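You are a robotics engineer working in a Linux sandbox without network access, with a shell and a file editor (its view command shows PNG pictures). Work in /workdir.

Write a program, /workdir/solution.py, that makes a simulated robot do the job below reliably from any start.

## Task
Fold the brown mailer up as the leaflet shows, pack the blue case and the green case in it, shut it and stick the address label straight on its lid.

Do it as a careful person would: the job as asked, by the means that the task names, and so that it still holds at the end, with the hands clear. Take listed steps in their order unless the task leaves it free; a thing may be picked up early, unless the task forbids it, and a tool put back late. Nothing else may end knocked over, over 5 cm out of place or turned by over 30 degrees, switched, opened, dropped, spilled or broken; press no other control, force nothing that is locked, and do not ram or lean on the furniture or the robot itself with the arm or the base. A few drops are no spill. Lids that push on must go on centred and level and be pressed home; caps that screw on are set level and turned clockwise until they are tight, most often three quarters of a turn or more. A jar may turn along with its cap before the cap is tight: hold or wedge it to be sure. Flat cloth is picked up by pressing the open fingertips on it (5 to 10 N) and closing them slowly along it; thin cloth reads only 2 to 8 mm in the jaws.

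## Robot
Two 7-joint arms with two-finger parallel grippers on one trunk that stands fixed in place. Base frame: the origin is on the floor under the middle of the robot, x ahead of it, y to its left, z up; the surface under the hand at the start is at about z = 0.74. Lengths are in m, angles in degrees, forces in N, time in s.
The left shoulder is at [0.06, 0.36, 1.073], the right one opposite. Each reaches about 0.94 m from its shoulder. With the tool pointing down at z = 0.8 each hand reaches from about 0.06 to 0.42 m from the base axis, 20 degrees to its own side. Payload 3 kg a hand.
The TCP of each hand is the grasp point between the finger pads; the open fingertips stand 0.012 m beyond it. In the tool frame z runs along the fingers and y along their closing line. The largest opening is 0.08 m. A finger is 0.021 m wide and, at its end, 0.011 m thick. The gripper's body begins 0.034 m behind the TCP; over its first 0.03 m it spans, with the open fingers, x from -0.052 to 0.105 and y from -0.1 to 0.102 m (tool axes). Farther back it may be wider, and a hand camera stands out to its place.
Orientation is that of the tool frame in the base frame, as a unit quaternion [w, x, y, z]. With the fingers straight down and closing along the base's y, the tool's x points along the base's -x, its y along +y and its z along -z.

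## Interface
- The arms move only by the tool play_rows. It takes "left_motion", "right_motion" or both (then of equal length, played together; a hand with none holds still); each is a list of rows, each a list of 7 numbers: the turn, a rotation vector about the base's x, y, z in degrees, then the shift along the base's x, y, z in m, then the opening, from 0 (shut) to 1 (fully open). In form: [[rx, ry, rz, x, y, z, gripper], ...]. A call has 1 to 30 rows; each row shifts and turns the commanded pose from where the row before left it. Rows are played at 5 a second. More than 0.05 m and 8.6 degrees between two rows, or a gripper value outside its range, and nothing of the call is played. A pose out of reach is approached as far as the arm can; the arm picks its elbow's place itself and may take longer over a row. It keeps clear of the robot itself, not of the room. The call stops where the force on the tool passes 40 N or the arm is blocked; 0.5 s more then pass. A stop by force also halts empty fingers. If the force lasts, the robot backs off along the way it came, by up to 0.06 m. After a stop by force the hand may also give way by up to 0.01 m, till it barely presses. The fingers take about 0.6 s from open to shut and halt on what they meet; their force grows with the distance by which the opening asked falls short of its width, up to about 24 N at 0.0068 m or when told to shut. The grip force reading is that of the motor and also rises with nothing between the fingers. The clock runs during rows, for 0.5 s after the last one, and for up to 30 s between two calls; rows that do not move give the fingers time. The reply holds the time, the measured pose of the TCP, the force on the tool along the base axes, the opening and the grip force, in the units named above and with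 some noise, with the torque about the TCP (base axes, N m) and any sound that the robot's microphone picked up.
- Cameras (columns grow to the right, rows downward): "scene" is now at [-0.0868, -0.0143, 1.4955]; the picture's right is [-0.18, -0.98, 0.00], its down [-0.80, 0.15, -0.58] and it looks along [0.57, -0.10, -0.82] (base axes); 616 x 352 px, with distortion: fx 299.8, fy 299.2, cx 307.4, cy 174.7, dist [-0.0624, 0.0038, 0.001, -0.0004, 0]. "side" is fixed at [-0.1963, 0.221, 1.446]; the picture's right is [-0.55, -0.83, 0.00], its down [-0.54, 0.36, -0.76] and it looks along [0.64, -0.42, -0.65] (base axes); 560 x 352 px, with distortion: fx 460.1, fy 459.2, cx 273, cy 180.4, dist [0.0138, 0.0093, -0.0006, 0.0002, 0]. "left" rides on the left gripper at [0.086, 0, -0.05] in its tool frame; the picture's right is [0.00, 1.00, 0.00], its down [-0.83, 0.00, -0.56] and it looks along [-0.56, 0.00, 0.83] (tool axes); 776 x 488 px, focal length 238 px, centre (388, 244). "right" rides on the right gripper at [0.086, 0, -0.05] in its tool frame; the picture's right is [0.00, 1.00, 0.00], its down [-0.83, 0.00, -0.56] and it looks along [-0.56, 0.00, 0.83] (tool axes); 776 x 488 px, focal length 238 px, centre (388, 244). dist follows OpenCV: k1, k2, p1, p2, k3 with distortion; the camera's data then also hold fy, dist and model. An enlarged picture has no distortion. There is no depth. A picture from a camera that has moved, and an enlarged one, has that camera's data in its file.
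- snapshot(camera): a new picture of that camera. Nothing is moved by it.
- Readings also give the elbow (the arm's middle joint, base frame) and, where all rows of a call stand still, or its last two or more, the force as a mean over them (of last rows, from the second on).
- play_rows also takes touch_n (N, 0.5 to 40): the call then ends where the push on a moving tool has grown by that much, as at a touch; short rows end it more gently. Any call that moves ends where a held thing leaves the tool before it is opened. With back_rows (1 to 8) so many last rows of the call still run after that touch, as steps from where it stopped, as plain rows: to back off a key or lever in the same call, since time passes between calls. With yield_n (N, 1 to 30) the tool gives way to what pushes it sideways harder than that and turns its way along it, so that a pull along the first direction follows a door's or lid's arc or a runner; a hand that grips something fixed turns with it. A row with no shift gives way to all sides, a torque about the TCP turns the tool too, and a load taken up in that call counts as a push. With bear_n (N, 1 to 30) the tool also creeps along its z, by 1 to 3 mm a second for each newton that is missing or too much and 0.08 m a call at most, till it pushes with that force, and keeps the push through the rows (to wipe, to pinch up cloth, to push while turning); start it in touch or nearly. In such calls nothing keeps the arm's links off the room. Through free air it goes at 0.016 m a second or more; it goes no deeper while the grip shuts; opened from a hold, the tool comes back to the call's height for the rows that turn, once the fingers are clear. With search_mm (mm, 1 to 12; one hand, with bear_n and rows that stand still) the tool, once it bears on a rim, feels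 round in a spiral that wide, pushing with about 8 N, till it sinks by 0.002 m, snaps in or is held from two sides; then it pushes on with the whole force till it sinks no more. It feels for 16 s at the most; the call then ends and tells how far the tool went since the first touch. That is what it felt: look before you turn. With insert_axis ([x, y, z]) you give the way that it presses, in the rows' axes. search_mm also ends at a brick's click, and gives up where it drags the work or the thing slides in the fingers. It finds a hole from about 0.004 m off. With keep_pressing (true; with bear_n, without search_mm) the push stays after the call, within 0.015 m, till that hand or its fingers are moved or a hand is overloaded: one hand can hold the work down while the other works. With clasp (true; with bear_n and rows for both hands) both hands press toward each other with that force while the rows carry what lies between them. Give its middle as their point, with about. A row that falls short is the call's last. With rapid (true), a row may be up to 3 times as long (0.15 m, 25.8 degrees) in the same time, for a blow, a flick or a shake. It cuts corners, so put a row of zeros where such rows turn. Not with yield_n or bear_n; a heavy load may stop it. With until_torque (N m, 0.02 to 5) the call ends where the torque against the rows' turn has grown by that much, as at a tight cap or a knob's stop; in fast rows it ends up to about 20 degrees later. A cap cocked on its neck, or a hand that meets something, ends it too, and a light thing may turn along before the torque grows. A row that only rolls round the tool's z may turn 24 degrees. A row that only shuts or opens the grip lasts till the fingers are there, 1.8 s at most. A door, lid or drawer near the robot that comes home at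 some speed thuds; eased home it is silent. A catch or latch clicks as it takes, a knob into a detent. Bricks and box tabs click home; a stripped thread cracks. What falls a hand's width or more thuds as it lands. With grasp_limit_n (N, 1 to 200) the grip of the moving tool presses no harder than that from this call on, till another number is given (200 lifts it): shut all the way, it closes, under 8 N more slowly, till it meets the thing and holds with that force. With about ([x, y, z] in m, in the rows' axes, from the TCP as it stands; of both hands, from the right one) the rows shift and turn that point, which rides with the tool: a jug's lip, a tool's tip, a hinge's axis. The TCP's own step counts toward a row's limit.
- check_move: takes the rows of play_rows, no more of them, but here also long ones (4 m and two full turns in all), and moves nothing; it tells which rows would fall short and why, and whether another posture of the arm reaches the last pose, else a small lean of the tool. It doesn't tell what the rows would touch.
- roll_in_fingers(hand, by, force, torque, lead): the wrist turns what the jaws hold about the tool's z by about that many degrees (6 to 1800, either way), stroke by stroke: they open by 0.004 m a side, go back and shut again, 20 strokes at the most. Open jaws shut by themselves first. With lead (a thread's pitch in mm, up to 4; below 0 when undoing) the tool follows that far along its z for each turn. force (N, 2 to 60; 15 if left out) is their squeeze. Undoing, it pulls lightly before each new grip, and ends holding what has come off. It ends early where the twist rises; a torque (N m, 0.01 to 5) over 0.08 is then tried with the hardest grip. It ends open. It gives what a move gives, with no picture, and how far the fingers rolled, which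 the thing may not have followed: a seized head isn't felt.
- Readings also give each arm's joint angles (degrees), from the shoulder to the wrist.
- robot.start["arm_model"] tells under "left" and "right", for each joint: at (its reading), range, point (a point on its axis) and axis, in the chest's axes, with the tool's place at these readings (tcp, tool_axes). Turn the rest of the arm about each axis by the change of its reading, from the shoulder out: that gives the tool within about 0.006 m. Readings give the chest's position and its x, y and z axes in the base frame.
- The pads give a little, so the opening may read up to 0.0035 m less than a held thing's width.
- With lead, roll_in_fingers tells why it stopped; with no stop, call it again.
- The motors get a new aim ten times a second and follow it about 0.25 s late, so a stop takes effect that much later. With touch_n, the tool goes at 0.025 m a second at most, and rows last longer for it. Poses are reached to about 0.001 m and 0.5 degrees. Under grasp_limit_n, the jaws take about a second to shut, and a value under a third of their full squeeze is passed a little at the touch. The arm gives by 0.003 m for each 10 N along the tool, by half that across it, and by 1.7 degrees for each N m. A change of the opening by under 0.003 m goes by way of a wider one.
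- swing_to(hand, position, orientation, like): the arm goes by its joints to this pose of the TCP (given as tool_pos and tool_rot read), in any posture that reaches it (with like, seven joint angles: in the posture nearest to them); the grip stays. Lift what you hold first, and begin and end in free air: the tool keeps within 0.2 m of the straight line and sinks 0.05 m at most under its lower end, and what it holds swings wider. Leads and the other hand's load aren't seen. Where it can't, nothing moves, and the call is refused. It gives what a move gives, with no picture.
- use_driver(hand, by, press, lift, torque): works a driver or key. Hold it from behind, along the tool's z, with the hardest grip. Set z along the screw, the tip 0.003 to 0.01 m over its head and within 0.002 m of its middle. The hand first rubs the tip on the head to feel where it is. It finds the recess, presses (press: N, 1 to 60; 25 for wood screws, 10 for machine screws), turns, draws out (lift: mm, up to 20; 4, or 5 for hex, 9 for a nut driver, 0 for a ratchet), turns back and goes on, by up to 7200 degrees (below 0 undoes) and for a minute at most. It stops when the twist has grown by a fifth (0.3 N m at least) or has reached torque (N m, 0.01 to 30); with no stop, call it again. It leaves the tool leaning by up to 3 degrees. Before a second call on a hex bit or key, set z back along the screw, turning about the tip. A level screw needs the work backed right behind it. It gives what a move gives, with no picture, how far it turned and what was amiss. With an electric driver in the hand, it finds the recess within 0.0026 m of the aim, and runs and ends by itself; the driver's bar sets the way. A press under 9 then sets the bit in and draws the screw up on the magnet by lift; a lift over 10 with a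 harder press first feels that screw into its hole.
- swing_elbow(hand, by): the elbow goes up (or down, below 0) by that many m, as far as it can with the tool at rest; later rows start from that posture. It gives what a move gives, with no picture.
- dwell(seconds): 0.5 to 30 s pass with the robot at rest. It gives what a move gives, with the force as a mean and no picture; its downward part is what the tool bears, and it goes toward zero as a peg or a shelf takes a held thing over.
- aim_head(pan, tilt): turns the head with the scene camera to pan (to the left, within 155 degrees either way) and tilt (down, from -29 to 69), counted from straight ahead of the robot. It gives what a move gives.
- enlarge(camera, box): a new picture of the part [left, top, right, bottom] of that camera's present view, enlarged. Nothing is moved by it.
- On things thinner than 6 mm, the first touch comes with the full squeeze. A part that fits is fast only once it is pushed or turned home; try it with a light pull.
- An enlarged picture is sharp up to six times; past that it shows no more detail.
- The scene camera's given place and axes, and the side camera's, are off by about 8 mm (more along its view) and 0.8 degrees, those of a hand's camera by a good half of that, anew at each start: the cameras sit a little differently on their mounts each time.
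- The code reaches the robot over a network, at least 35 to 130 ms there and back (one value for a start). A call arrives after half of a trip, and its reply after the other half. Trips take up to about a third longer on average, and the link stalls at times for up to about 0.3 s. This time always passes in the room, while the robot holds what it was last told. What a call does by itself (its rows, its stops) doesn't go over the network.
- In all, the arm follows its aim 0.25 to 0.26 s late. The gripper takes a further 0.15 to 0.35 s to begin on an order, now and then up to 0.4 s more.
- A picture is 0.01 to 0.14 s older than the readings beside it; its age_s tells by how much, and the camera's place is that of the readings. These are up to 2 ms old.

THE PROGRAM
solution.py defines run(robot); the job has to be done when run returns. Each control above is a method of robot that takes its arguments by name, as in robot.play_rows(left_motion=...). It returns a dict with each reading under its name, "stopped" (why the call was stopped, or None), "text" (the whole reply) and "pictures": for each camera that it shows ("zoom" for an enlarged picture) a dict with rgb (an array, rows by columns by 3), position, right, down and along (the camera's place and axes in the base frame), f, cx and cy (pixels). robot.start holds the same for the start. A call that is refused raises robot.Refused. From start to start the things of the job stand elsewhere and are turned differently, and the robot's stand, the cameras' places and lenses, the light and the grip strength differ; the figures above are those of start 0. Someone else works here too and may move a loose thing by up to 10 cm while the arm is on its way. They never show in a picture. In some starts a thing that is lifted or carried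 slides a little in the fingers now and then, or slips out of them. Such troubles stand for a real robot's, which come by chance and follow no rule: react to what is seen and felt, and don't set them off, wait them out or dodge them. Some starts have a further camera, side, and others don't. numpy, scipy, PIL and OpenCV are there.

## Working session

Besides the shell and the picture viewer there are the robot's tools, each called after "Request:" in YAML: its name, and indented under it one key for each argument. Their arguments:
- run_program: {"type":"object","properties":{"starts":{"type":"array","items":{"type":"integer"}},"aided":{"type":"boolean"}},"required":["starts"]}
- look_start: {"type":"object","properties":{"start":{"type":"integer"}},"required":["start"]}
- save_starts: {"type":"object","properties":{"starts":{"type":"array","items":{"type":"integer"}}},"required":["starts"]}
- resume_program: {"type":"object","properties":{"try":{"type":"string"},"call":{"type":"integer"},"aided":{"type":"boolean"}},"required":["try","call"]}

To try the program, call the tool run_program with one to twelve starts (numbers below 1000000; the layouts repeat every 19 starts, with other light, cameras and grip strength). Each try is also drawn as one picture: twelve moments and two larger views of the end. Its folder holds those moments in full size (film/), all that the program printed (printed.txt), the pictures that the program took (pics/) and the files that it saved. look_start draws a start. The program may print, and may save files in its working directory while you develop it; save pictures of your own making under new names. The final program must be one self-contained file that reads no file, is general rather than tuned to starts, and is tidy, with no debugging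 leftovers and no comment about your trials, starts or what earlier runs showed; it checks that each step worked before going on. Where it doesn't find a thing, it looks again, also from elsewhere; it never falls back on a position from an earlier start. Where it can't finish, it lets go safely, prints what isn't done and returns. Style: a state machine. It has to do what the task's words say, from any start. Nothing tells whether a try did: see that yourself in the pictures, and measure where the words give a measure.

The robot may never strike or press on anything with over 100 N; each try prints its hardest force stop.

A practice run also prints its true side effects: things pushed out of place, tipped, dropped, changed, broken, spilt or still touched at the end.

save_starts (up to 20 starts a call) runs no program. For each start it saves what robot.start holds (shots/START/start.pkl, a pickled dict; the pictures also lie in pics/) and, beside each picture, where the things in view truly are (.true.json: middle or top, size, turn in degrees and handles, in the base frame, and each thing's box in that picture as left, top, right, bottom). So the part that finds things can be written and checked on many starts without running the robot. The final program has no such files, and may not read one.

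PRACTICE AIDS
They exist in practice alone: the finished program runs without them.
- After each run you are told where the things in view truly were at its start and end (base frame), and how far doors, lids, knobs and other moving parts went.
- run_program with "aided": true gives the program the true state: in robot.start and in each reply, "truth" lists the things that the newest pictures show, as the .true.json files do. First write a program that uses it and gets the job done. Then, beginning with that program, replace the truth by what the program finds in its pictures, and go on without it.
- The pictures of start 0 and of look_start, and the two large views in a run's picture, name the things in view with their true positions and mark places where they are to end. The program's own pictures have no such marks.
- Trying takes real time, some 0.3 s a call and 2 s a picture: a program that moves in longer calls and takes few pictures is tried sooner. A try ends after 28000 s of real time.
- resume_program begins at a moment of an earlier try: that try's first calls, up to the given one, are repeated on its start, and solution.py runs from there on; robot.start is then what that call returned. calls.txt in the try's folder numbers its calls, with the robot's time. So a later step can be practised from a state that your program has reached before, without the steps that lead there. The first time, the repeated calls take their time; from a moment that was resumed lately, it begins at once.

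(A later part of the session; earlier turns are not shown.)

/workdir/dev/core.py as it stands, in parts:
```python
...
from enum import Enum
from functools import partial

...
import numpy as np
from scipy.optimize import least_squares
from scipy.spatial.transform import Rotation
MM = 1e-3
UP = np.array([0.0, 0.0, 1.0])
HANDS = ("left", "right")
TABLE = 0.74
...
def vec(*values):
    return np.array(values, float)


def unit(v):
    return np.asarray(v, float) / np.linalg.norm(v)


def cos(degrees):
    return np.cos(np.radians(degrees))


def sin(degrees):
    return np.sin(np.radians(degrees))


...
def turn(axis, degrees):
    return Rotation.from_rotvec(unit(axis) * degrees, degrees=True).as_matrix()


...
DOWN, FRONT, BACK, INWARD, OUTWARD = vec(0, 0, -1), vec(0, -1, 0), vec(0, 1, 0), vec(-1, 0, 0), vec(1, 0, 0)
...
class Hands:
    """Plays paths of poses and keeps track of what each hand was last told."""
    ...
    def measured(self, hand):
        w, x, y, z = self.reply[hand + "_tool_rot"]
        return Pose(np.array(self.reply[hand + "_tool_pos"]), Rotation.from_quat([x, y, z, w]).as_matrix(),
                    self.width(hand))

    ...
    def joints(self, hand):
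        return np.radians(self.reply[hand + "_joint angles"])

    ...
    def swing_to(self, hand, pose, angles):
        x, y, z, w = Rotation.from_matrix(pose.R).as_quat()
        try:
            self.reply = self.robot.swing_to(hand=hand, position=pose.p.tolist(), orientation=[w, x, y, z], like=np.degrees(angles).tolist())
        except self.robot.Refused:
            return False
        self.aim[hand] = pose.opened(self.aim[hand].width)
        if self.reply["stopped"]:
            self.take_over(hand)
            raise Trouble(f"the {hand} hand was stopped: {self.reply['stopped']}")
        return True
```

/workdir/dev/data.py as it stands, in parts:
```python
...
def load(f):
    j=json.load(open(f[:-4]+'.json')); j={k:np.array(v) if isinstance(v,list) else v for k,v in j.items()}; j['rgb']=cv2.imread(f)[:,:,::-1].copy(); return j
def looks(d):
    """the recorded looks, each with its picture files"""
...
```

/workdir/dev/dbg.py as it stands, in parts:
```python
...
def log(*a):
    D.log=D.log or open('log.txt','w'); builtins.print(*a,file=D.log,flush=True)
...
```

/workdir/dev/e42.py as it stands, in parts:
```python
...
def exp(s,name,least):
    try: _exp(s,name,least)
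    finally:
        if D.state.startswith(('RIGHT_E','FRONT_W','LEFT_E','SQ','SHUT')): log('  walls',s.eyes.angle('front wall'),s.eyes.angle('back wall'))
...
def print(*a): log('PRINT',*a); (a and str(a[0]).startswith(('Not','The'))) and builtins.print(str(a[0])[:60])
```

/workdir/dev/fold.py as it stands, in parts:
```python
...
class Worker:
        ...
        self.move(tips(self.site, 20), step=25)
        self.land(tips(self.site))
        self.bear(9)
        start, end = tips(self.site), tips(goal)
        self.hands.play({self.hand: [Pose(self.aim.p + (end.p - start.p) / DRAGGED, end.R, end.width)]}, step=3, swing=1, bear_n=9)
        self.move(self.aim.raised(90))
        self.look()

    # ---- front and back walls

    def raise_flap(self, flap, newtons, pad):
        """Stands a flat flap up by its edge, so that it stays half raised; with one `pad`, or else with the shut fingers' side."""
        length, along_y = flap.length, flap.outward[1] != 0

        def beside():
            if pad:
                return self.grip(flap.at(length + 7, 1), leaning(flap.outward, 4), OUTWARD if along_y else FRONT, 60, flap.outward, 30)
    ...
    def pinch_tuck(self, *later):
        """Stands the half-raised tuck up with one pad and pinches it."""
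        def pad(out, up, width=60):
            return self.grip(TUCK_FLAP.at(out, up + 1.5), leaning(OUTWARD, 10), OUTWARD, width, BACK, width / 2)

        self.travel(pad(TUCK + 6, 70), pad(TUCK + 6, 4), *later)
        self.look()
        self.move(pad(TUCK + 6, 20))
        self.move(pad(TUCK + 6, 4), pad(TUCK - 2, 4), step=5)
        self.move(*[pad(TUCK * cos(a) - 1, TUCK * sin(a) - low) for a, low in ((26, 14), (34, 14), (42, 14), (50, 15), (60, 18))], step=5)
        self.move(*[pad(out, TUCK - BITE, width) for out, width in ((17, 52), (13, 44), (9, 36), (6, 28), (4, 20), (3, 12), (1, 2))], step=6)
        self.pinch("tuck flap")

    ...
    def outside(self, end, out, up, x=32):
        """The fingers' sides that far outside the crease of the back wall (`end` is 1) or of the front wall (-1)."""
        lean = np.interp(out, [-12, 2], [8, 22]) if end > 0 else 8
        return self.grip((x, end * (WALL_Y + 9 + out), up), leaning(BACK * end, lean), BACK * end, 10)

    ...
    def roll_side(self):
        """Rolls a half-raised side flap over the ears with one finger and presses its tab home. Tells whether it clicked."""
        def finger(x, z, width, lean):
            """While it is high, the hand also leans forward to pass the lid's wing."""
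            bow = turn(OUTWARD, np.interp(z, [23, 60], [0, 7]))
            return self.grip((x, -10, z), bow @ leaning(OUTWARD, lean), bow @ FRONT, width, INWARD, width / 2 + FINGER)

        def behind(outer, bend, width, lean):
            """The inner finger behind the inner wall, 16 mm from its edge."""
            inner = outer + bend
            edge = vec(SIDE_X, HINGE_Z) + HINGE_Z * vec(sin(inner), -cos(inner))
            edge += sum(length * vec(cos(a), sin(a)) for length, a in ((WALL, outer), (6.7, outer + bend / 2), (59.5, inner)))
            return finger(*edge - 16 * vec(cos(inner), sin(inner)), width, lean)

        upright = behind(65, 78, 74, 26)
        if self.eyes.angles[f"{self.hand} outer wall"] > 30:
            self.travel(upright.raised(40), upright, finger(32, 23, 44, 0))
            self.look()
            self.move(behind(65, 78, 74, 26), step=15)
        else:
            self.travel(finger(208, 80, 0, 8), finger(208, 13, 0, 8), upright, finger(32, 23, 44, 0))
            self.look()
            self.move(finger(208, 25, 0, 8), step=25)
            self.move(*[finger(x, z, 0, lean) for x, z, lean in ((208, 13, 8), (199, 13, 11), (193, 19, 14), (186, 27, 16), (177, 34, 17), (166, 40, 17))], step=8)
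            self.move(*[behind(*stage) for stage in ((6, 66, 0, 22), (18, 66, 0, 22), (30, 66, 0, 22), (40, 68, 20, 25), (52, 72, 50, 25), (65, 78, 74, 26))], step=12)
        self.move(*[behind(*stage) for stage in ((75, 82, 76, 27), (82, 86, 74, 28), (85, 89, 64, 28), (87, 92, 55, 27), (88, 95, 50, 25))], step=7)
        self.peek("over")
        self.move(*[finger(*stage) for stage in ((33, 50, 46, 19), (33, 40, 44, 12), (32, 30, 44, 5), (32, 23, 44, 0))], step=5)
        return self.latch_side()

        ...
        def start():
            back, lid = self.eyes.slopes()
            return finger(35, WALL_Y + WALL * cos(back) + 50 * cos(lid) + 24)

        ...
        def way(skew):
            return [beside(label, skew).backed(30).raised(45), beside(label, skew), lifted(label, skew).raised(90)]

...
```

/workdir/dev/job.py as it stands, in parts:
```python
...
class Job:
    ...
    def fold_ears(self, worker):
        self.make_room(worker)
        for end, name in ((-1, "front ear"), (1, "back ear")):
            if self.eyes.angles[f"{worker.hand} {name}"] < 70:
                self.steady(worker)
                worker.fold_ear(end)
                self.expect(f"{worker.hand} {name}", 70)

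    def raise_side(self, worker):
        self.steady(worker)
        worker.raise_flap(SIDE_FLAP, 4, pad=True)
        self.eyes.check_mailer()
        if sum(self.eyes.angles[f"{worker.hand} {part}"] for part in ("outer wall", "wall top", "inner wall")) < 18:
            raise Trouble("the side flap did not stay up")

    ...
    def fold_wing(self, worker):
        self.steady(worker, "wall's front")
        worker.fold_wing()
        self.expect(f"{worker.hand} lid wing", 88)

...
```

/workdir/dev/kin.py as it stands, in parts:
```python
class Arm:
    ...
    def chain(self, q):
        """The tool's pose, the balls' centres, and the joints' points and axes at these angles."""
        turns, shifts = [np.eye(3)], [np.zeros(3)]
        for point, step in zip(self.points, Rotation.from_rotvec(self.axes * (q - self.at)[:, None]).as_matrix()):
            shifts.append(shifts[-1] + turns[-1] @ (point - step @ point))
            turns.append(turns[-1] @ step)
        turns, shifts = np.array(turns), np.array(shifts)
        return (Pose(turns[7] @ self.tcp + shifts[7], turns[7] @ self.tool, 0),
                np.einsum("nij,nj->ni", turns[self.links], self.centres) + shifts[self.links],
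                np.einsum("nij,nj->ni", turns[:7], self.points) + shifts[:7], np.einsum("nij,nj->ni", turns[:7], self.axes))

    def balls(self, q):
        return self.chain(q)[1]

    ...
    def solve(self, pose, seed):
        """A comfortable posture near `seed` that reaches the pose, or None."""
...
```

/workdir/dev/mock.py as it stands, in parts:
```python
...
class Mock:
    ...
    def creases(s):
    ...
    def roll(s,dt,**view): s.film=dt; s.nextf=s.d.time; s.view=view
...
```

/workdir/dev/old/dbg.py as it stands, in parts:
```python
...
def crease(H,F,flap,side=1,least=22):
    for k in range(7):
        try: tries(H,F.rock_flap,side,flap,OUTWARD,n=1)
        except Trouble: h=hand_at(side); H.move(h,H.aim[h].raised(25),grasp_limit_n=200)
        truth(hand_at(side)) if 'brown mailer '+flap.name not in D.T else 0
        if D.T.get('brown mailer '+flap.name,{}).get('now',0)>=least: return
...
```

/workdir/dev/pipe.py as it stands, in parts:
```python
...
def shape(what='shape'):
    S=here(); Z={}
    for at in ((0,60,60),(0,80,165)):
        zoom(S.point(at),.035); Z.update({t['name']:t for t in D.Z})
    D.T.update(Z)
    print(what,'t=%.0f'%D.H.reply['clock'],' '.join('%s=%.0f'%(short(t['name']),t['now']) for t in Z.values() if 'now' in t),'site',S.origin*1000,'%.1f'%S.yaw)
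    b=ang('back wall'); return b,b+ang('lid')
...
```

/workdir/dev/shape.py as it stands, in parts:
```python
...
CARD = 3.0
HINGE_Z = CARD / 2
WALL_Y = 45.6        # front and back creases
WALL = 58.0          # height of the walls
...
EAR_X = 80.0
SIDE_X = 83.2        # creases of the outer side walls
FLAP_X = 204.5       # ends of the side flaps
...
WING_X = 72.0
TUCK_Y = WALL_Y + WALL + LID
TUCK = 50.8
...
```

```bash
cd /workdir/dev; cat > sight.py <<'E'


# ---------------------------------------------------------------- seeing (mm; heights from the table)

def on_table(p):
    return (np.asarray(p) - UP * TABLE) / MM


def oblong(left, right, front, back):
    return [(left, front), (right, front), (right, back), (left, back)]


def block(xs, ys, zs):
    return np.array(list(product(xs, ys, zs)), float)


class Model:
    """Convex panels joined by creases. Its state is x, y, yaw and the angle of each crease.

    A panel is given by its name, its parent's name, the way that it points, its crease's distance that way and its outline.
    """

    def __init__(self, panels, low, high):
        self.names = [name for name, *_ in panels]
        self.parents = [self.names.index(parent or name) for name, parent, *_ in panels]
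        self.axes = np.array([np.cross(outward, UP) if parent else UP for _, parent, outward, *_ in panels])
        self.pivots = np.array([outward * distance + UP * HINGE_Z for _, _, outward, distance, _ in panels])
        self.carried = np.eye(len(panels), dtype=bool)
        for panel, parent in enumerate(self.parents):
            self.carried[panel] |= self.carried[parent]
        self.corners = [np.array([(x, y, z) for z in (low, high) for x, y in outline]) for *_, outline in panels]
        edges, faces = [], []
        for panel, corners in enumerate(self.corners):
            for face in np.split(corners, 2):
                for a, b in zip(face, np.roll(face, 1, axis=0)):
                    count = int(np.ceil(np.linalg.norm(b - a) / 5))
                    edges += [(panel, *a + (b - a) * (step + 0.5) / count, *unit(b - a)) for step in range(count)]
            faces += [(panel, *corner + (face.mean(0) - corner) * part) for corner in face for part in (0.12, 0.35, 0.7)]
        self.edges, self.faces = np.array(edges), np.array(faces)

    def frames(self, state):
        turns, shifts = [], []
        for parent, pivot, step in zip(self.parents, self.pivots, Rotation.from_rotvec(self.axes * state[2:, None], degrees=True).as_matrix()):
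            R, t = (turns[parent], shifts[parent]) if turns else (np.eye(3), vec(*state[:2], 0))
            turns.append(R @ step)
            shifts.append(t + R @ (pivot - step @ pivot))
        return np.array(turns), np.array(shifts)

    def solids(self, state):
        return [corners @ R.T + t for corners, R, t in zip(self.corners, *self.frames(state))]

    def surface(self, state):
        turns, shifts = self.frames(state)
        panel = self.faces[:, 0].astype(int)
        return np.einsum("nij,nj->ni", turns[panel], self.faces[:, 1:]) + shifts[panel]

    def outline(self, state):
        """Points on the panels' edges, the edges' directions, and how the points move with the state."""
        turns, shifts = self.frames(state)
        panel = self.edges[:, 0].astype(int)
        points = np.einsum("nij,nj->ni", turns[panel], self.edges[:, 1:4]) + shifts[panel]
        levers = points[:, None] - (np.einsum("nij,nj->ni", turns, self.pivots) + shifts)
        swings = np.radians(np.cross(np.einsum("nij,nj->ni", turns, self.axes), levers)) * self.carried[panel, :, None]
        return (points, np.einsum("nij,nj->ni", turns[panel], self.edges[:, 4:]),
                np.concatenate([np.broadcast_to(np.eye(3)[:2], (len(points), 2, 3)), swings], axis=1))


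def mailer_model():
    corner = [(47.5 + 20 * cos(a), TUCK_Y + TUCK - 20 + 20 * sin(a)) for a in (0, 30, 60, 90)]
    panels = [("base", None, BACK, 0, oblong(-SIDE_X, SIDE_X, -WALL_Y, WALL_Y)),
              ("front wall", "base", FRONT, WALL_Y, oblong(-EAR_X, EAR_X, -WALL_Y - WALL, -WALL_Y)),
              ("back wall", "base", BACK, WALL_Y, oblong(-EAR_X, EAR_X, WALL_Y, WALL_Y + WALL)),
              ("lid", "back wall", BACK, WALL_Y + WALL, oblong(-WING_X, WING_X, WALL_Y + WALL, TUCK_Y)),
              ("tuck flap", "lid", BACK, TUCK_Y, [(-67.5, TUCK_Y), (67.5, TUCK_Y)] + corner + [(-x, y) for x, y in corner[::-1]])]
    ear = [(EAR_X, 49), (121, 49), (121, 86), (97, 101.5), (EAR_X, 101.5)]
    for hand, side in zip(HANDS, (-1, 1)):
        for name, parent, outline in (("front ear", "front wall", [(x, -y) for x, y in ear]), ("back ear", "back wall", ear),
                                      ("outer wall", "base", oblong(SIDE_X, 141.3, -46.5, 46.5)),
                                      ("wall top", f"{hand} outer wall", oblong(141.3, 148, -42.5, 42.5)),
                                      ("inner wall", f"{hand} wall top", [(148, -42.3), (FLAP_X, -39.5), (FLAP_X, 39.5), (148, 42.3)]),
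                                      ("lid wing", "lid", [(WING_X, 106), (88, 111), (103, 121), (114, 132), (121, 143), (121, 167), (WING_X, 184)])):
            panels.append((f"{hand} {name}", parent, OUTWARD * side, outline[0][0], [(x * side, y) for x, y in outline]))
    return Model(panels, 0, CARD)


def slab(length, width, low, high):
    return Model([("slab", None, BACK, 0, oblong(-length / 2, length / 2, -width / 2, width / 2))], low, high)


def robot_solids(hands):
    """Convex solids that cover both arms with some room to spare."""
    ball = block(*[(-1, 0, 1)] * 3)
    ball = np.array([1.08 * unit(way) for way in ball if way.any()])
    solids = []
    for hand, arm in hands.arms.items():
        pose, half = hands.measured(hand), hands.width(hand) / 2
        parts = [block((-30, 30), (-106, 106), (-32, -112)), block((-55, 0), (-45, 45), (-44, -86)),
                 block((0, 92), (-14, 14), (-72, -112)), block((76, 116), (-22, 22), (-52, -90))]
        for side in (-1, 1):
            tip, knee, root = (block((-13, 13), side * (half + vec(*ys)), [z]) for ys, z in (((-3, 15), 15), ((-3, 17), -6), ((-3, 30), -23)))
            parts += [np.vstack([tip, knee]), np.vstack([knee, root, root - UP * 14])]
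        solids += [on_table(pose.p) + part @ pose.R.T for part in parts]
        centres = on_table(arm.balls(hands.joints(hand))).reshape(-1, 7, 3)
        solids += [np.vstack([rod[0] + ball * (radius + 10), rod[-1] + ball * (radius + 10)]) for rod, radius in zip(centres[:-2], arm.radii[::7] / MM)]
    return solids


class View:
    """One picture. `shade` is above zero where it shows the colour that is looked for, and `evidence` tells how surely."""

    NEAR = 4.0

    def __init__(self, camera, picture, error, robot):
        self.camera, self.picture = camera, picture
        self.rgb = cv2.GaussianBlur(picture["rgb"].astype(np.float32), (0, 0), 0.8)
        self.f, self.centre = picture["f"], vec(picture["cx"], picture["cy"]) - 0.5
        self.size = np.array(self.rgb.shape[1::-1])
        self.correct(error)
        self.robot_depth = np.full(self.size[::-1], 1e4, np.float32)
        depths = [max(self.NEAR, self.inward(solid)[:, 2].min()) for solid in robot]
        for index in np.argsort(depths)[::-1]:
            self.fill(self.robot_depth, robot[index], depths[index])
        self.shade = self.evidence = None

    def correct(self, error):
        """`error` is the camera's shift (mm) and turn (degrees) on its mount, in its own axes."""
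        given = np.array([self.picture[axis] for axis in ("right", "down", "along")]).T
        self.position = on_table(self.picture["position"]) + given @ error[:3]
        self.axes = given @ Rotation.from_rotvec(error[3:], degrees=True).as_matrix()

    def inward(self, points):
        return (points - self.position) @ self.axes

    def pixels(self, inward):
        depth = inward[..., 2:]
        return np.where(depth > self.NEAR / 2, inward[..., :2] * self.f / np.maximum(depth, 1) + self.centre, -1e4)

    @staticmethod
    def read(image, pixels, outside=0.0):
        flat = np.clip(pixels, -3e4, 3e4).astype(np.float32).reshape(-1, pixels.shape[-2], 2)
        return cv2.remap(image, flat, None, cv2.INTER_LINEAR, borderValue=outside).reshape(pixels.shape[:-1] + image.shape[2:])

    def at(self, image, points, outside=0.0):
        return self.read(image, self.pixels(self.inward(points)), outside)

    def fill(self, image, solid, value):
        inward = self.inward(solid)
        ahead = inward[:, 2] > self.NEAR
        if not ahead.any():
            return
        if not ahead.all():
            a, b = inward[ahead, None], inward[~ahead]
            inward = np.vstack([a[:, 0], (a + (b - a) * (a[..., 2:] - self.NEAR) / (a - b)[..., 2:]).reshape(-1, 3)])
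        pixels = inward[:, :2] * self.f / inward[:, 2:] + self.centre
        if (pixels.max(0) > 0).all() and (pixels.min(0) < self.size).all():
            cv2.fillConvexPoly(image, cv2.convexHull((pixels * 8).astype(np.int32)), float(value), shift=3)

    def silhouette(self, solids):
        mask = np.zeros(self.size[::-1], np.uint8)
        for solid in solids:
            self.fill(mask, solid, 1)
        return mask

    def look_for(self, shade, scale):
        """What the robot may hide is no evidence against a thing."""
        self.shade = shade
        evidence = np.tanh(shade / scale)
        self.evidence = np.where(self.robot_depth < 1e4, np.maximum(evidence, 0), evidence)

    def support(self, solids):
        """By how many pixels the picture speaks for these solids."""
        mask = self.silhouette(solids)
        return cv2.mean(self.evidence, mask)[0] * cv2.countNonZero(mask)

    def misses(self, solids, points, directions, reach):
        """Seeks the thing's rim in the picture, within `reach` mm of each point on the solids' silhouette.

        Returns which points found it, their way there in mm, its uncertainty, and the direction of that way in the camera's axes.
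        """
        inward = self.inward(points)
        pixels, rays = self.pixels(inward), inward / np.maximum(inward[:, 2:], 1)
        ways = np.cross(rays, directions @ self.axes)
        lengths = np.linalg.norm(ways[:, :2], axis=1)
        normals = ways[:, :2] / (lengths[:, None] + 1e-9)
        mask = self.silhouette(solids).astype(np.float32)
        before, behind = (self.read(mask, pixels + normals * side, 0.5) for side in (1.6, -1.6))
        chosen = np.flatnonzero((abs(before - behind) > 0.8) & (lengths > 0.2) & (inward[:, 2] > 20))
        if not chosen.size:
            return chosen, vec(), vec(), np.zeros((0, 3))
        sign = np.sign(behind - before)[chosen, None]
        normals, ways, depth = normals[chosen] * sign, ways[chosen] * sign, inward[chosen, 2]
        pixel = depth / self.f * lengths[chosen] / np.linalg.norm(ways, axis=1)
        parts = np.linspace(-1, 1, 41)
        span = np.maximum(reach / pixel, 3)[:, None, None]
        line = pixels[chosen, None] + normals[:, None] * span * parts[:, None]
        step = normals[:, None] * np.maximum(span / 20, 1.3)
        crossing = (self.read(self.evidence, line - 1.5 * step) > 0.15) & (self.read(self.evidence, line + 1.5 * step) < 0.01)
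        contrast = (self.read(self.shade, line - step) - self.read(self.shade, line + step)) * crossing * np.exp(-parts ** 2)
        best = np.arange(len(chosen)), contrast.argmax(1)
        rim = (line + 1.5 * step)[best]
        found = (contrast[best] > 0) & (self.read(self.shade, rim) < 0) & (self.read(self.robot_depth, rim) > depth + 5)
        ways /= np.linalg.norm(ways, axis=1)[:, None]
        return chosen[found], (parts[best[1]] * span.ravel() * pixel)[found], np.hypot(0.7, 0.7 * pixel)[found], ways[found]


class Cameras:
    """Fits models to pictures, and learns from the fits how each camera sits on its mount."""

    NAMES = ("left", "right", "scene")
    SPREAD = vec(*[4, 4, 5, 0.35, 0.35, 0.35] * 2, 6, 6, 10, 0.6, 0.6, 0.6)
    SHARE = 0.08  # neighbouring points of a rim are not independent

    def __init__(self):
        self.errors, self.covariance = np.zeros(18), np.diag(self.SPREAD ** 2)

    def columns(self, camera):
        return 6 * self.NAMES.index(camera) + np.arange(6)

    def fit(self, views, model, state, usual, spread, reaches=(16, 12, 8, 5, 3.5, 2.5, 2.5)):
        """Refines a state, which is expected within `spread` of `usual`. Returns it with the cameras' errors and the covariance of all."""
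        size = len(state)
        guess, prior = np.r_[state, self.errors], np.r_[usual, self.errors]
        known = block_diag(np.diag(1 / spread ** 2), np.linalg.inv(self.covariance))
        for reach in reaches:
            solids, (points, directions, motion) = model.solids(guess[:size]), model.outline(guess[:size])
            rows = []
            for view in views:
                columns = size + self.columns(view.camera)
                view.correct(guess[columns])
                found, misses, noise, ways = view.misses(solids, points, directions, reach)
                slopes = np.zeros((len(found), len(guess)))
                slopes[:, :size] = np.einsum("nki,ni->nk", motion[found], ways @ view.axes.T)
                slopes[:, columns] = -np.hstack([ways, np.radians(np.cross(view.inward(points[found]), ways))])
                rows.append((slopes, misses, noise))
            slopes, misses, noise = map(np.concatenate, zip(*rows))
            step = np.zeros(len(guess))
            for width in (reach / 2, reach / 4, reach / 6):
                weights = self.SHARE / (noise ** 2 + (reach / 8) ** 2) / (1 + (misses - slopes @ step) ** 2 / (width ** 2 + noise ** 2))
                information = known + slopes.T * weights @ slopes
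                step = np.linalg.solve(information, slopes.T @ (weights * misses) + known @ (prior - guess))
            guess += step
        for view in views:
            view.correct(self.errors[self.columns(view.camera)])
        return guess[:size], guess[size:], np.linalg.inv(information)

    def learn(self, errors, covariance):
        self.errors, self.covariance = errors, covariance[-18:, -18:] + np.diag((self.SPREAD / 60) ** 2)


def search(views, xs, ys, yaws, inside, outside=None):
    """The x, y and yaw at which the points `inside` best show the colour looked for and the points `outside` don't, and how well."""
    places = block(xs, ys, [0]).astype(np.float32)[:, None]

    def score(points, yaw):
        turned = (points @ turn(UP, yaw).T).astype(np.float32)
        return sum(view.at(view.evidence, places + turned).mean(1) for view in views) / len(views)

    scores = np.array([score(inside, yaw) - (0 if outside is None else score(outside, yaw)) for yaw in yaws])
    yaw, place = np.unravel_index(scores.argmax(), scores.shape)
    return vec(*places[place, 0, :2], yaws[yaw]), scores.max()
E
sed -i 's/^from functools import partial/from functools import partial\nfrom itertools import product/; s/^from scipy.optimize import least_squares/from scipy.linalg import block_diag\nfrom scipy.optimize import least_squares/' core.py
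cat > off.py <<'E'
"""offline helpers"""
import os; os.environ['OMP_NUM_THREADS']=os.environ['OPENBLAS_NUM_THREADS']='1'
import glob,sys,time
from data import *
for f in 'core kin shape sight eyes'.split():
    if os.path.exists(f+'.py'): exec(compile(open(f+'.py').read(),f+'.py','exec'))
cv2.setNumThreads(1); np.set_printoptions(precision=1,suppress=True,linewidth=220)
M=mailer_model()
def short(n): return {'lid':'lid','tuck flap':'tuck'}.get(n,''.join(w[0] for w in n.split()))
class R0:
    def __init__(s,model,reply): s.start=dict(reply,arm_model=model)
def hands_of(L): return Hands(R0(L['model'],L['looks'][0]['reply']))
def tstate(l): return vec(*l['site'][0][:2]*1000,l['site'][1],*[l['angles'][n] for n in M.names[1:]])
def cam(f): return {'zoom':'scene'}.get(f.split('_')[-1][:-4],f.split('_')[-1][:-4])
def draw(v,model,state,im=None,col=(0,255,0)):
    if im is None: im=np.clip(255*(v.rgb/max(60,np.percentile(v.rgb,99)))**.8,0,255).astype('u1')[...,::-1].copy(); m=v.robot_depth<1e4; im[m]=im[m]*.7+[70,0,0]
    c,_=cv2.findContours(v.silhouette(model.solids(state)),cv2.RETR_LIST,cv2.CHAIN_APPROX_NONE); cv2.drawContours(im,c,-1,col,1); return im
def sheet(ims,cols=3,w=660,h=415,out='/tmp/m.png'):
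    T=[]
    for im in ims:
        k=min(w/im.shape[1],h/im.shape[0]); im=cv2.resize(im,None,fx=k,fy=k,interpolation=cv2.INTER_AREA if k<1 else cv2.INTER_LINEAR)[:h,:w]; t=np.zeros((h,w,3),'u1'); t[:im.shape[0],:im.shape[1]]=im; T.append(t)
    while len(T)%cols: T.append(T[0]*0)
    cv2.imwrite(out,np.vstack([np.hstack(T[i:i+cols]) for i in range(0,len(T),cols)]))
DIRS=sorted(glob.glob('../data/*'))
E
cat > v1.py <<'E'
from off import *
import pickle
mats=pickle.load(open('p/mats.pkl','rb'))
for d in DIRS:
    L=looks(d); H=hands_of(L); k=int(d.split('start')[1]); out={}
    for l in [l for l in L['looks'] if l['kind']=='mailer'][1::4]:
        H.reply=l['reply']; S=robot_solids(H)
        for f in l['files']:
            v=View(cam(f),load(f),np.zeros(6),S); w=np.log((v.rgb[...,0]+4)/(v.rgb[...,2]+4)); m=v.silhouette(M.solids(tstate(l)))
            mat=v.silhouette([block(mats[k][0]*1000+vec(25,380),mats[k][1]*1000+vec(150,700),[0])]); free=v.robot_depth>=1e4; K=np.ones((21,21),'u1')
            a=w[(cv2.erode(m,K)>0)&free]; b=w[(mat>0)&(cv2.dilate(m,K)==0)&free]
            if len(a)>300 and len(b)>300: out.setdefault(v.camera,[]).append(np.r_[np.percentile(a,[10,50,90]),np.percentile(b,[10,50,90])])
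    print(d[8:].ljust(12),' | '.join('%s %s'%(c[0],' '.join('%3.0f'%x for x in np.r_[np.median(o,0),np.min(o,0)[1],np.max(o,0)[4]]*100)) for c,o in sorted(out.items())))
d='../data/065_start9'; L=looks(d); H=hands_of(L); ims=[]
for i in (25,46,64,88):
    l=L['looks'][i]; H.reply=l['reply']; S=robot_solids(H)
    for f in l['files']: ims.append(draw(View(cam(f),load(f),np.zeros(6),S),M,tstate(l)))
sheet(ims)
E
time python v1.py
```

```text
064_start11  l  37  39  43 -10  -9  -7  36  -8 | r  33  38  41 -14 -13 -10  35 -12 | s  20  42  47 -11  -9  -7  39  -8
064_start13  l  48  50  56  -0   1   2  47   1 | r  47  50  55  -1  -0   1  49   3 | s  39  43  49  -9  -8  -7  41  -7
064_start16  l  43  46  48  -3  -2  -1  44  -1 | r  45  47  49  -4  -2  -1  47  -2 | s  42  44  46 -12  -5  -4  44  -5
064_start2   l  49  51  56   1   2   3  48   3 | r  58  61  65   8   9  10  58  10 | s  56  59  65   6   7   8  56   7
064_start4   l  44  46  48  -4  -3  -2  46  -3 | r  52  54  56   4   5   6  54   5 | s  42  44  46  -7  -5  -4  44  -5
064_start6   l  51  53  57   5   6   7  52   7 | r  58  61  63   8   9  10  59  10 | s  52  55  58   2   3   4  53   4
064_start8   l  45  47  52  -2  -0   1  46  -0 | r  44  47  50  -5  -3  -2  45  -3 | s  49  52  56   0   2   3  51   2
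064_start9   l  45  47  49  -3  -2  -1  47  -2 | r  47  50  51  -1   1   1  49   3 | s  60  62  64  11  13  14  62  13
065_start0   l  52  54  56   4   5   6  54   5 | r  52  55  57   4   5   6  54   8 | s  46  48  49  -4  -2  -1  48  -2
065_start11  l  38  40  46 -10  -9  -8  37  -8 | r  34  38  42 -14 -13 -11  35   4 | s  25  42  50 -11 -10  -4  39  -8
065_start14  l  46  48  49  -3  -1  -1  48  -1 | r  35  37  38 -13 -12 -11  37  -7 | s  49  51  53   1   2   3  51   3
065_start16  l  43  48  55  -2  -1  -1   4  -1 | r  46  50  56  -3  -2  -1   1  43 | s  42  46  53  -7  -5  -4  -6  -5
065_start2   l  49  51  58   1   2   3  48   3 | r  58  62  68   8  10  11  58  11 | s  54  60  64   6   7   9  56   8
065_start4   l  44  46  48  -4  -3  -2  46  -3 | r  51  54  56   3   5   6  54  11 | s  42  44  46  -7  -5  -4  44  -5
065_start5   l  42  44  49  -5  -4  -4  41  -4 | r  40  44  50 -10  -8  -7  40  -5 | s  46  50  54  -4  -2  -0  47  -2
065_start6   l  53  57  62   5   6   7  52   7 | r  59  64  71   8  10  10  58  20 | s  53  57  67   2   3   4  53   4
065_start8   l  47  49  55  -2  -0   1  46   1 | r  44  48  51  -4  -3  -2  46   4 | s  49  53  58   0   2   4  51   2
065_start9   l  45  48  52  -3  -1  -0  45  -1 | r  48  52  57  -1   1   2  49   4 | s  61  65  70  12  14  15  62  14
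real	0m22.818s
user	0m19.016s
sys	0m3.342s
```

View /tmp/m.png

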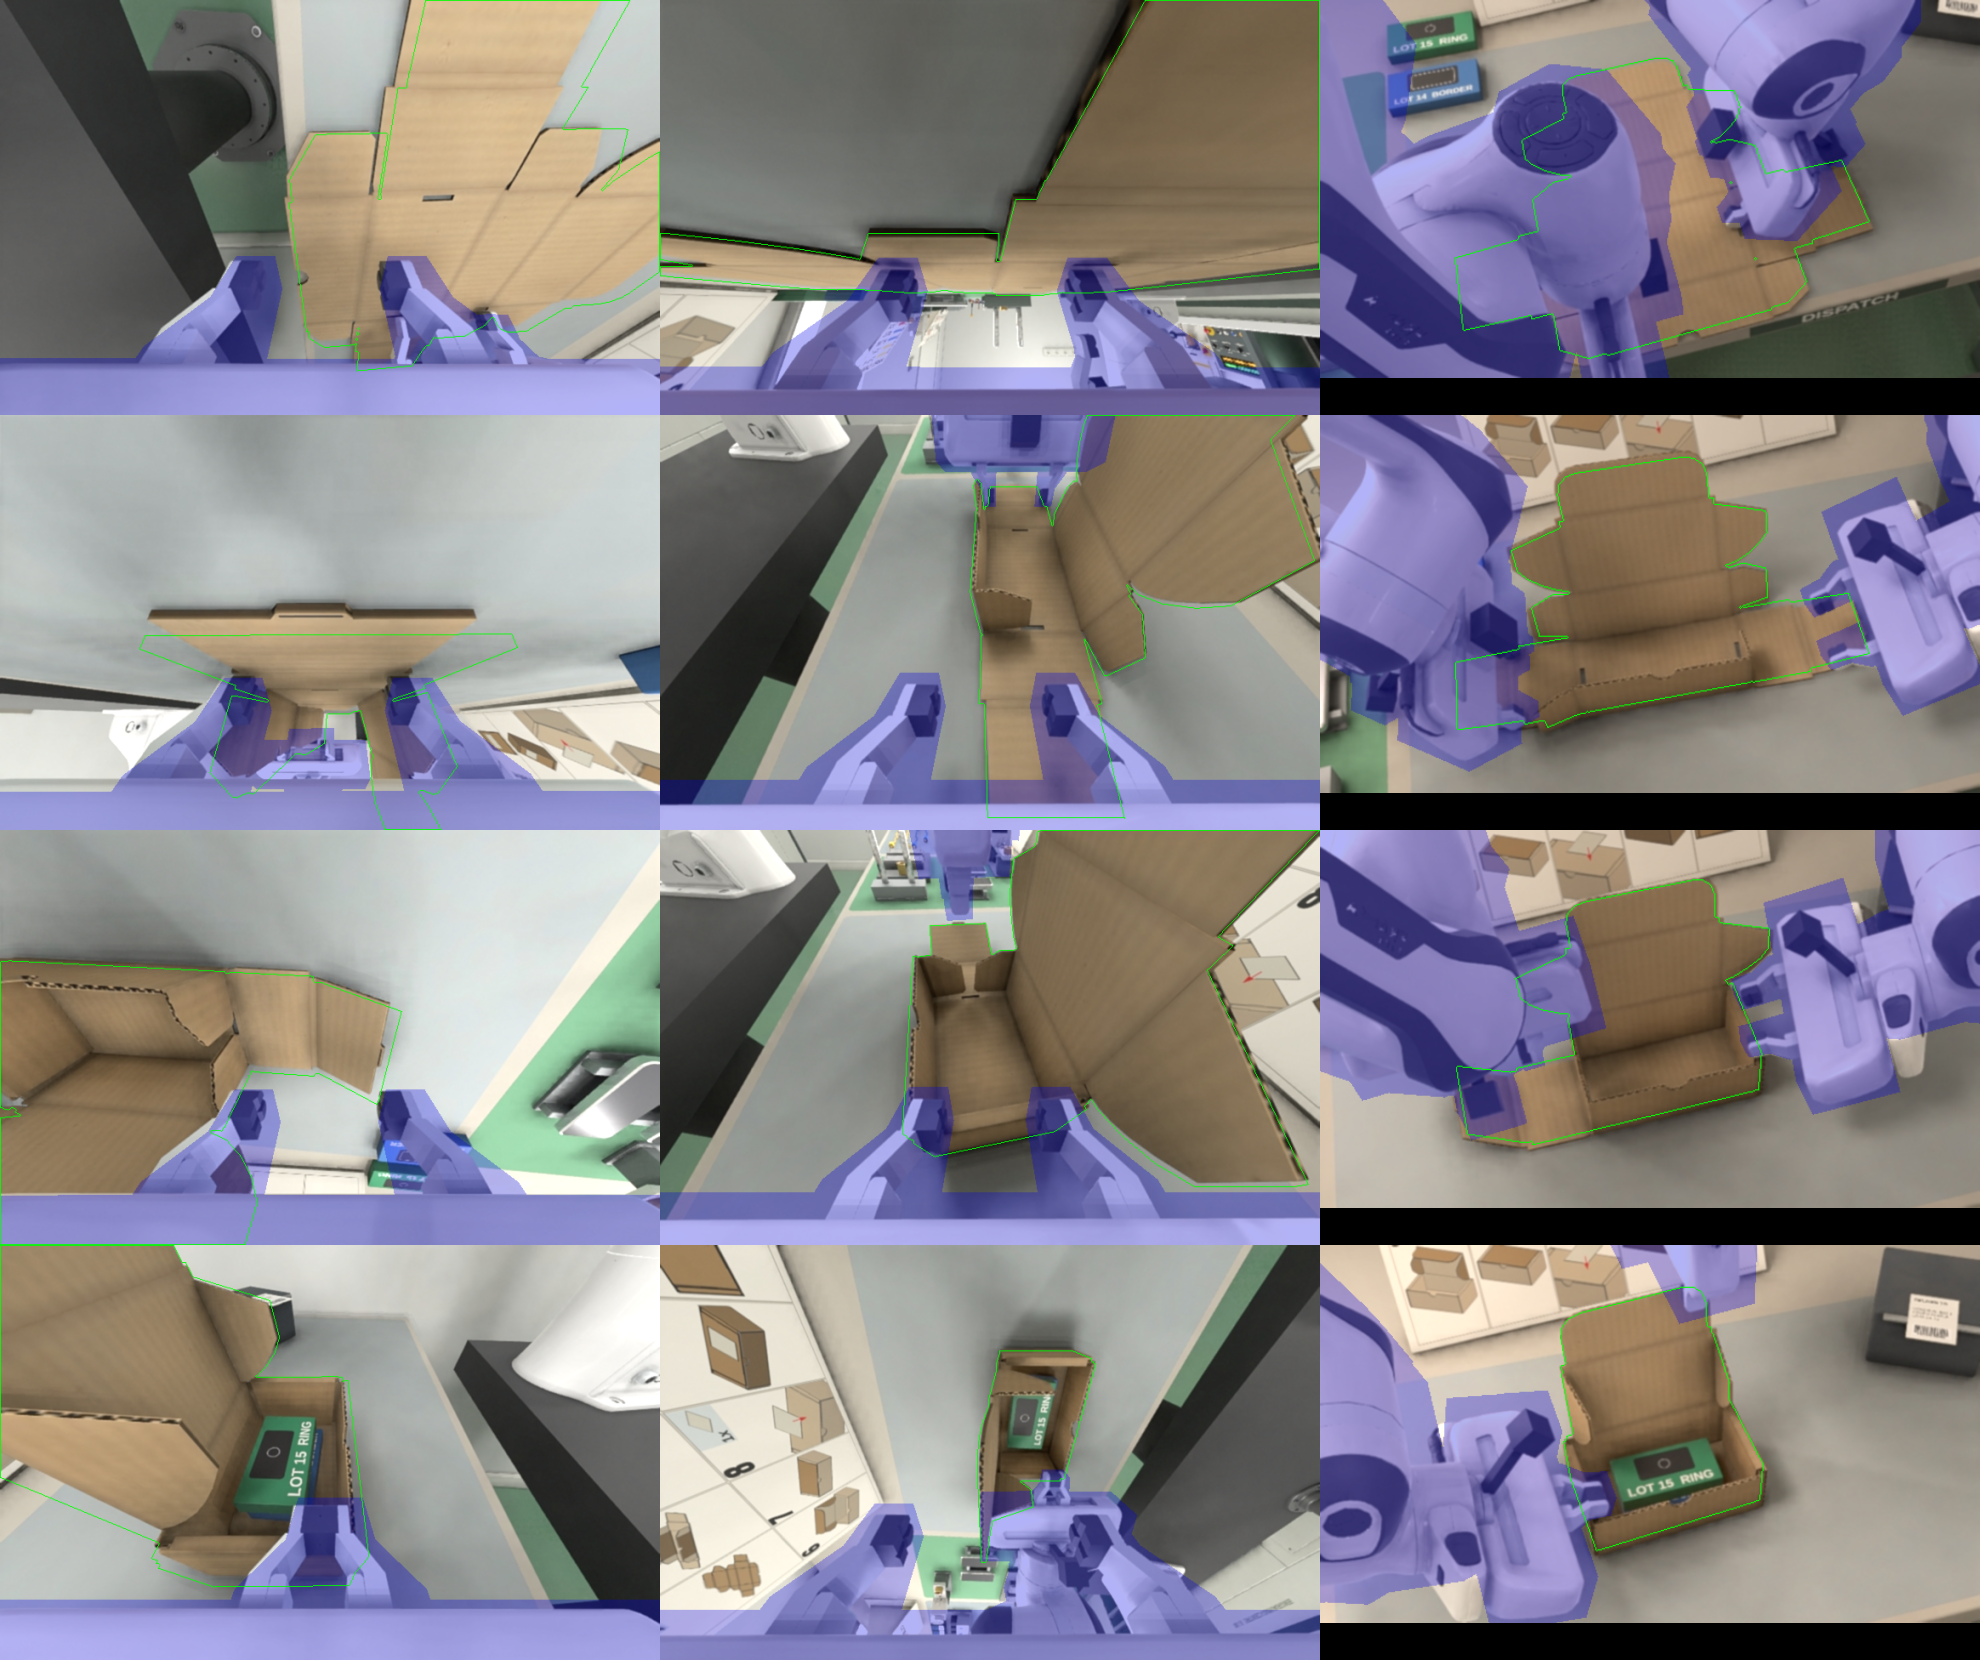

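```bash
cd /workdir/dev; cat > v2.py <<'E'
from off import *
d='../data/065_start9'; L=looks(d); H=hands_of(L); ims=[]
for i in (0,5,46,88):
    l=L['looks'][i]; H.reply=l['reply']; S=robot_solids(H)
    for f in (l['files']*2)[:3]:
        v=View(cam(f),load(f),np.zeros(6),S); w=np.log((v.rgb[...,0]+4)/(v.rgb[...,2]+4))
        if i==5: w=np.log((v.rgb[...,1]+4)/(v.rgb[...,0]+4))/1.5
        im=cv2.applyColorMap(np.clip((w+.2)*200,0,255).astype('u1'),cv2.COLORMAP_TURBO)
        for y in range(30,im.shape[0],60):
            for x in range(30,im.shape[1],75): cv2.putText(im,'%.0f'%(w[y,x]*100),(x-8,y+4),0,.45,(255,255,255),1)
        ims.append(im)
sheet(ims)
E
python v2.py
```

```text
(no output)
```

View /tmp/m.png

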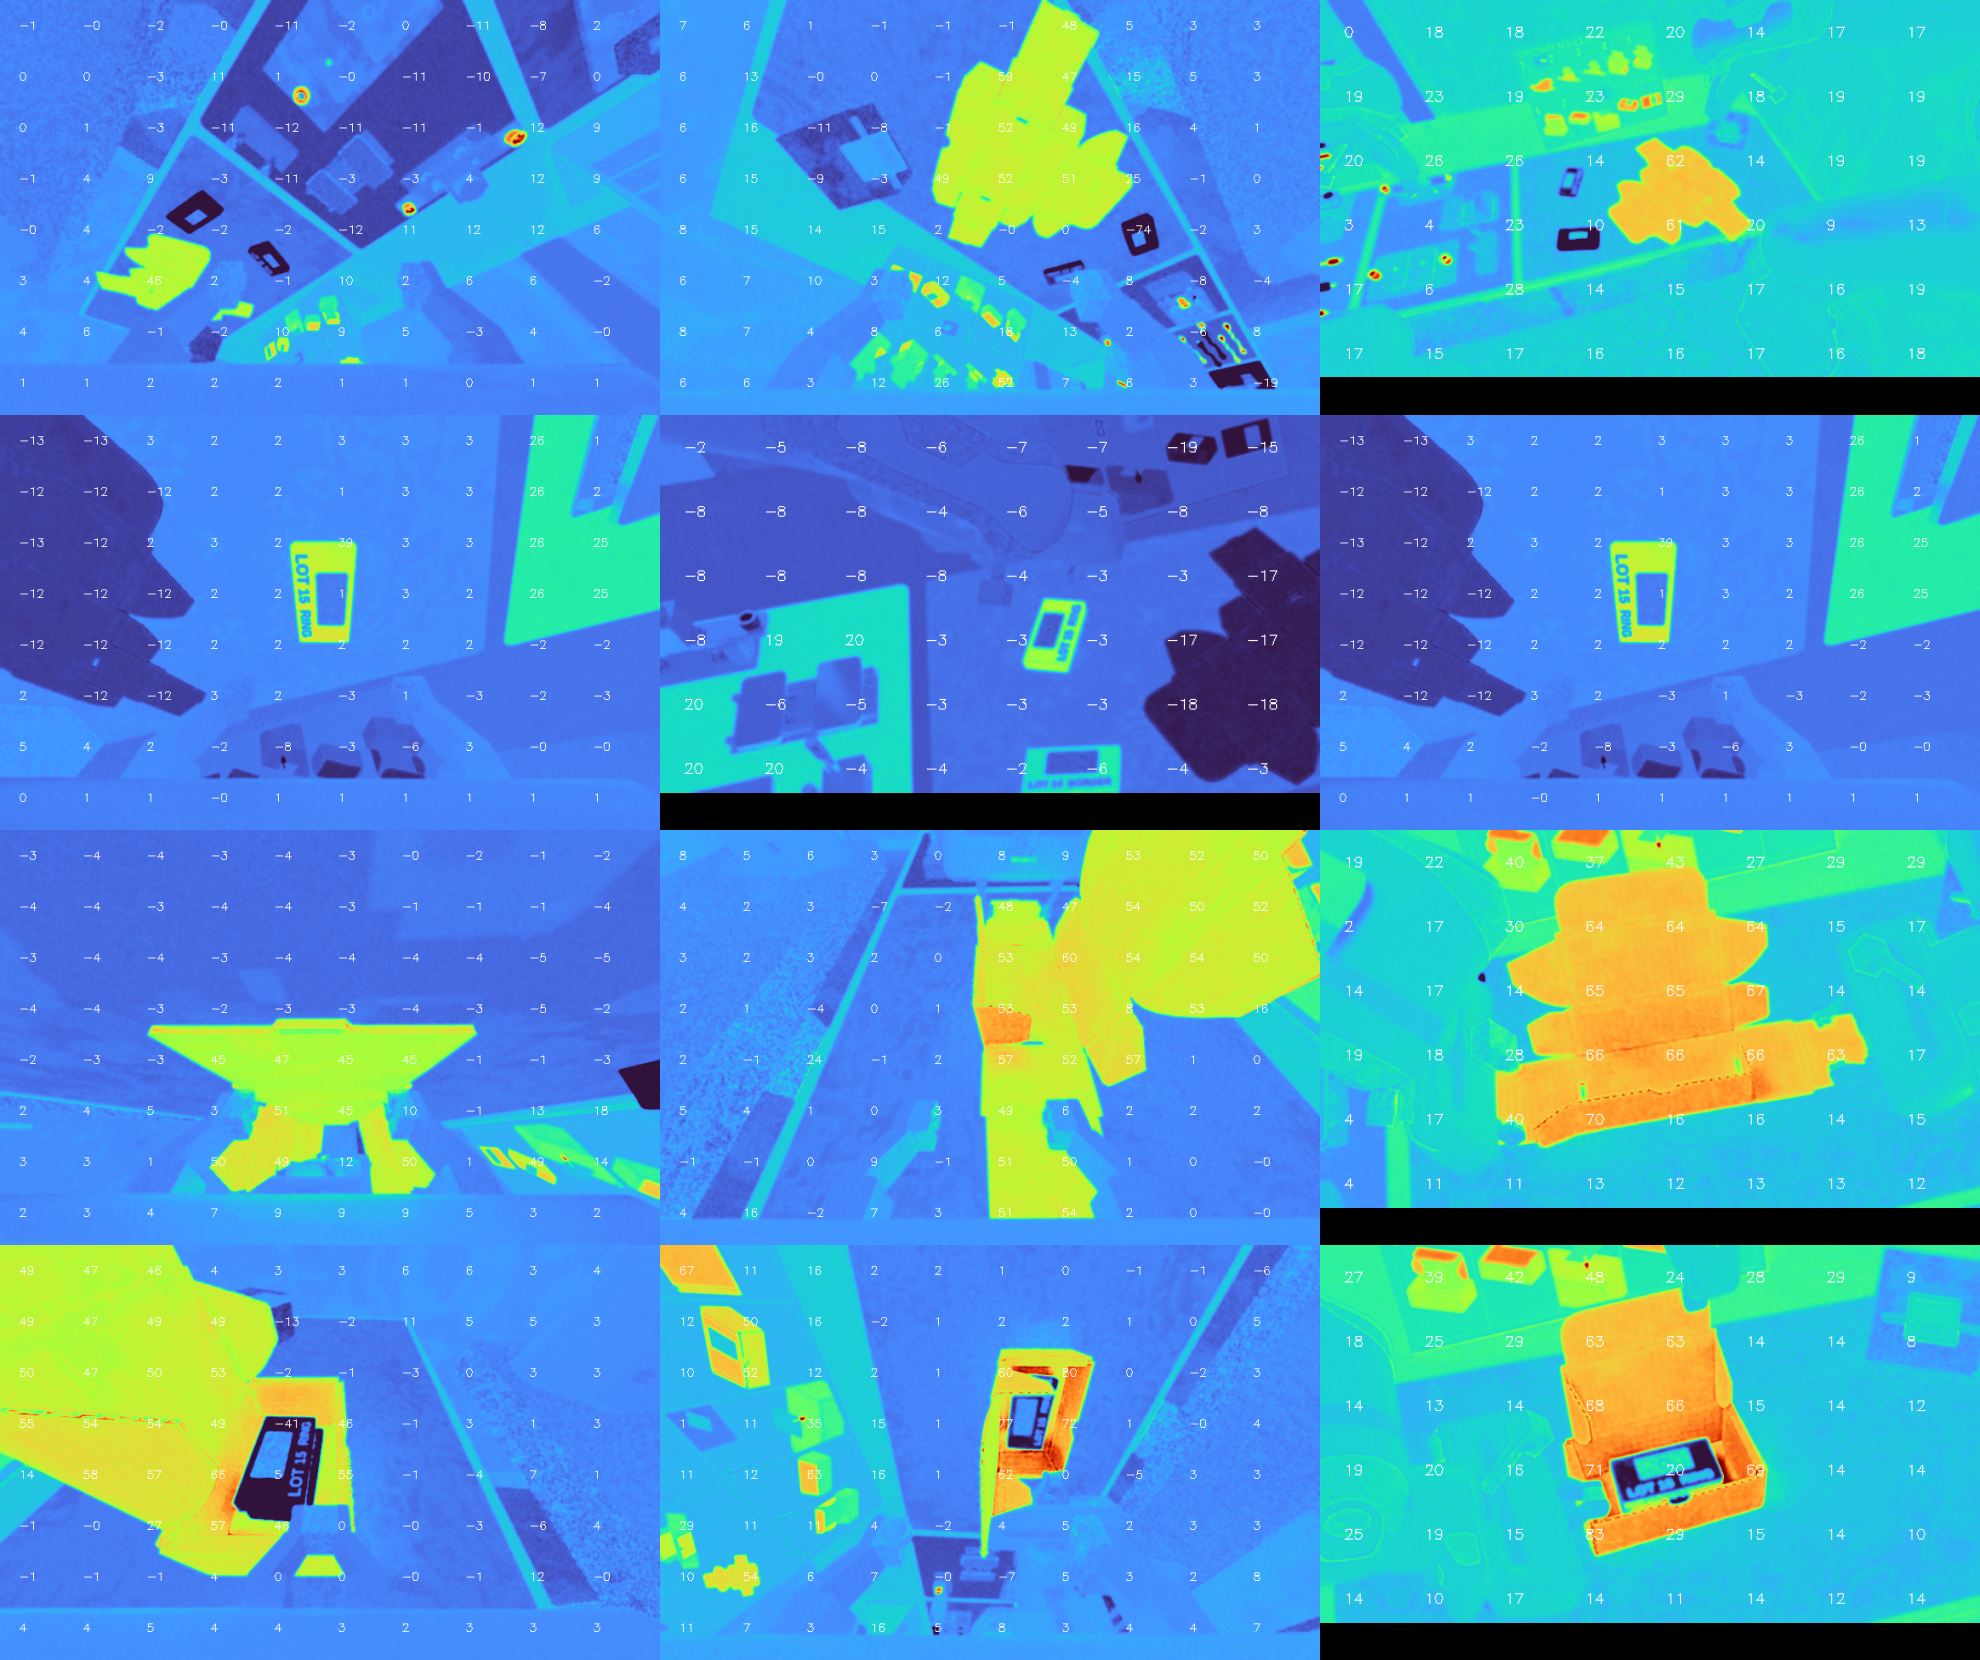

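```bash
cd /workdir/dev; python - <<'E'
from off import *
import pickle
for k in (9,0,13):
    st=pickle.load(open(f'../shots/{k}/start.pkl','rb'))
    for c in ('scene','right'):
        a=st['pictures'][c]['rgb']; fs=glob.glob(f'../shots/{k}/pics/*{c}.png')+glob.glob(f'../data/06?_start{k}/pics/000_{c}.png')[:1]
        w=np.log((a[...,0]+4.)/(a[...,2]+4.)); print(k,c,a.dtype,np.percentile(w,[50,90,97,99]).round(2).tolist())
        for f in fs:
            b=load(f)['rgb']; w=np.log((b[...,0]+4.)/(b[...,2]+4.)); print('    ',f,abs(a.astype(int)-b).mean().round(2),np.percentile(w,[50,90,97,99]).round(2).tolist())
E
ls ../data/065_start9/pics | head
```

```text
9 scene uint8 [0.18, 0.26, 0.61, 0.63]
     ../shots/9/pics/000_scene.png 0.0 [0.18, 0.26, 0.61, 0.63]
     ../data/065_start9/pics/000_scene.png 0.0 [0.18, 0.26, 0.61, 0.63]
9 right uint8 [0.06, 0.49, 0.51, 0.52]
     ../shots/9/pics/000_right.png 0.0 [0.06, 0.49, 0.51, 0.52]
     ../data/065_start9/pics/000_right.png 0.0 [0.06, 0.49, 0.51, 0.52]
0 scene uint8 [0.03, 0.12, 0.46, 0.49]
     ../shots/0/pics/000_scene.png 0.0 [0.03, 0.12, 0.46, 0.49]
     ../data/065_start0/pics/000_scene.png 0.0 [0.03, 0.12, 0.46, 0.49]
0 right uint8 [0.11, 0.53, 0.56, 0.58]
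     ../shots/0/pics/000_right.png 0.0 [0.11, 0.53, 0.56, 0.58]
     ../data/065_start0/pics/000_right.png 0.0 [0.11, 0.53, 0.56, 0.58]
13 scene uint8 [-0.03, 0.04, 0.2, 0.41]
     ../shots/13/pics/000_scene.png 0.0 [-0.03, 0.04, 0.2, 0.41]
     ../data/064_start13/pics/000_scene.png 0.0 [-0.03, 0.04, 0.2, 0.41]
13 right uint8 [0.05, 0.46, 0.49, 0.51]
     ../shots/13/pics/000_right.png 0.0 [0.05, 0.46, 0.49, 0.51]
     ../data/064_start13/pics/000_right.png 0.0 [0.05, 0.46, 0.49, 0.51]
000_left.json
000_left.png
000_right.json
000_right.png
000_scene.json
000_scene.png
000_side.json
000_side.png
006_left.json
006_left.png
```

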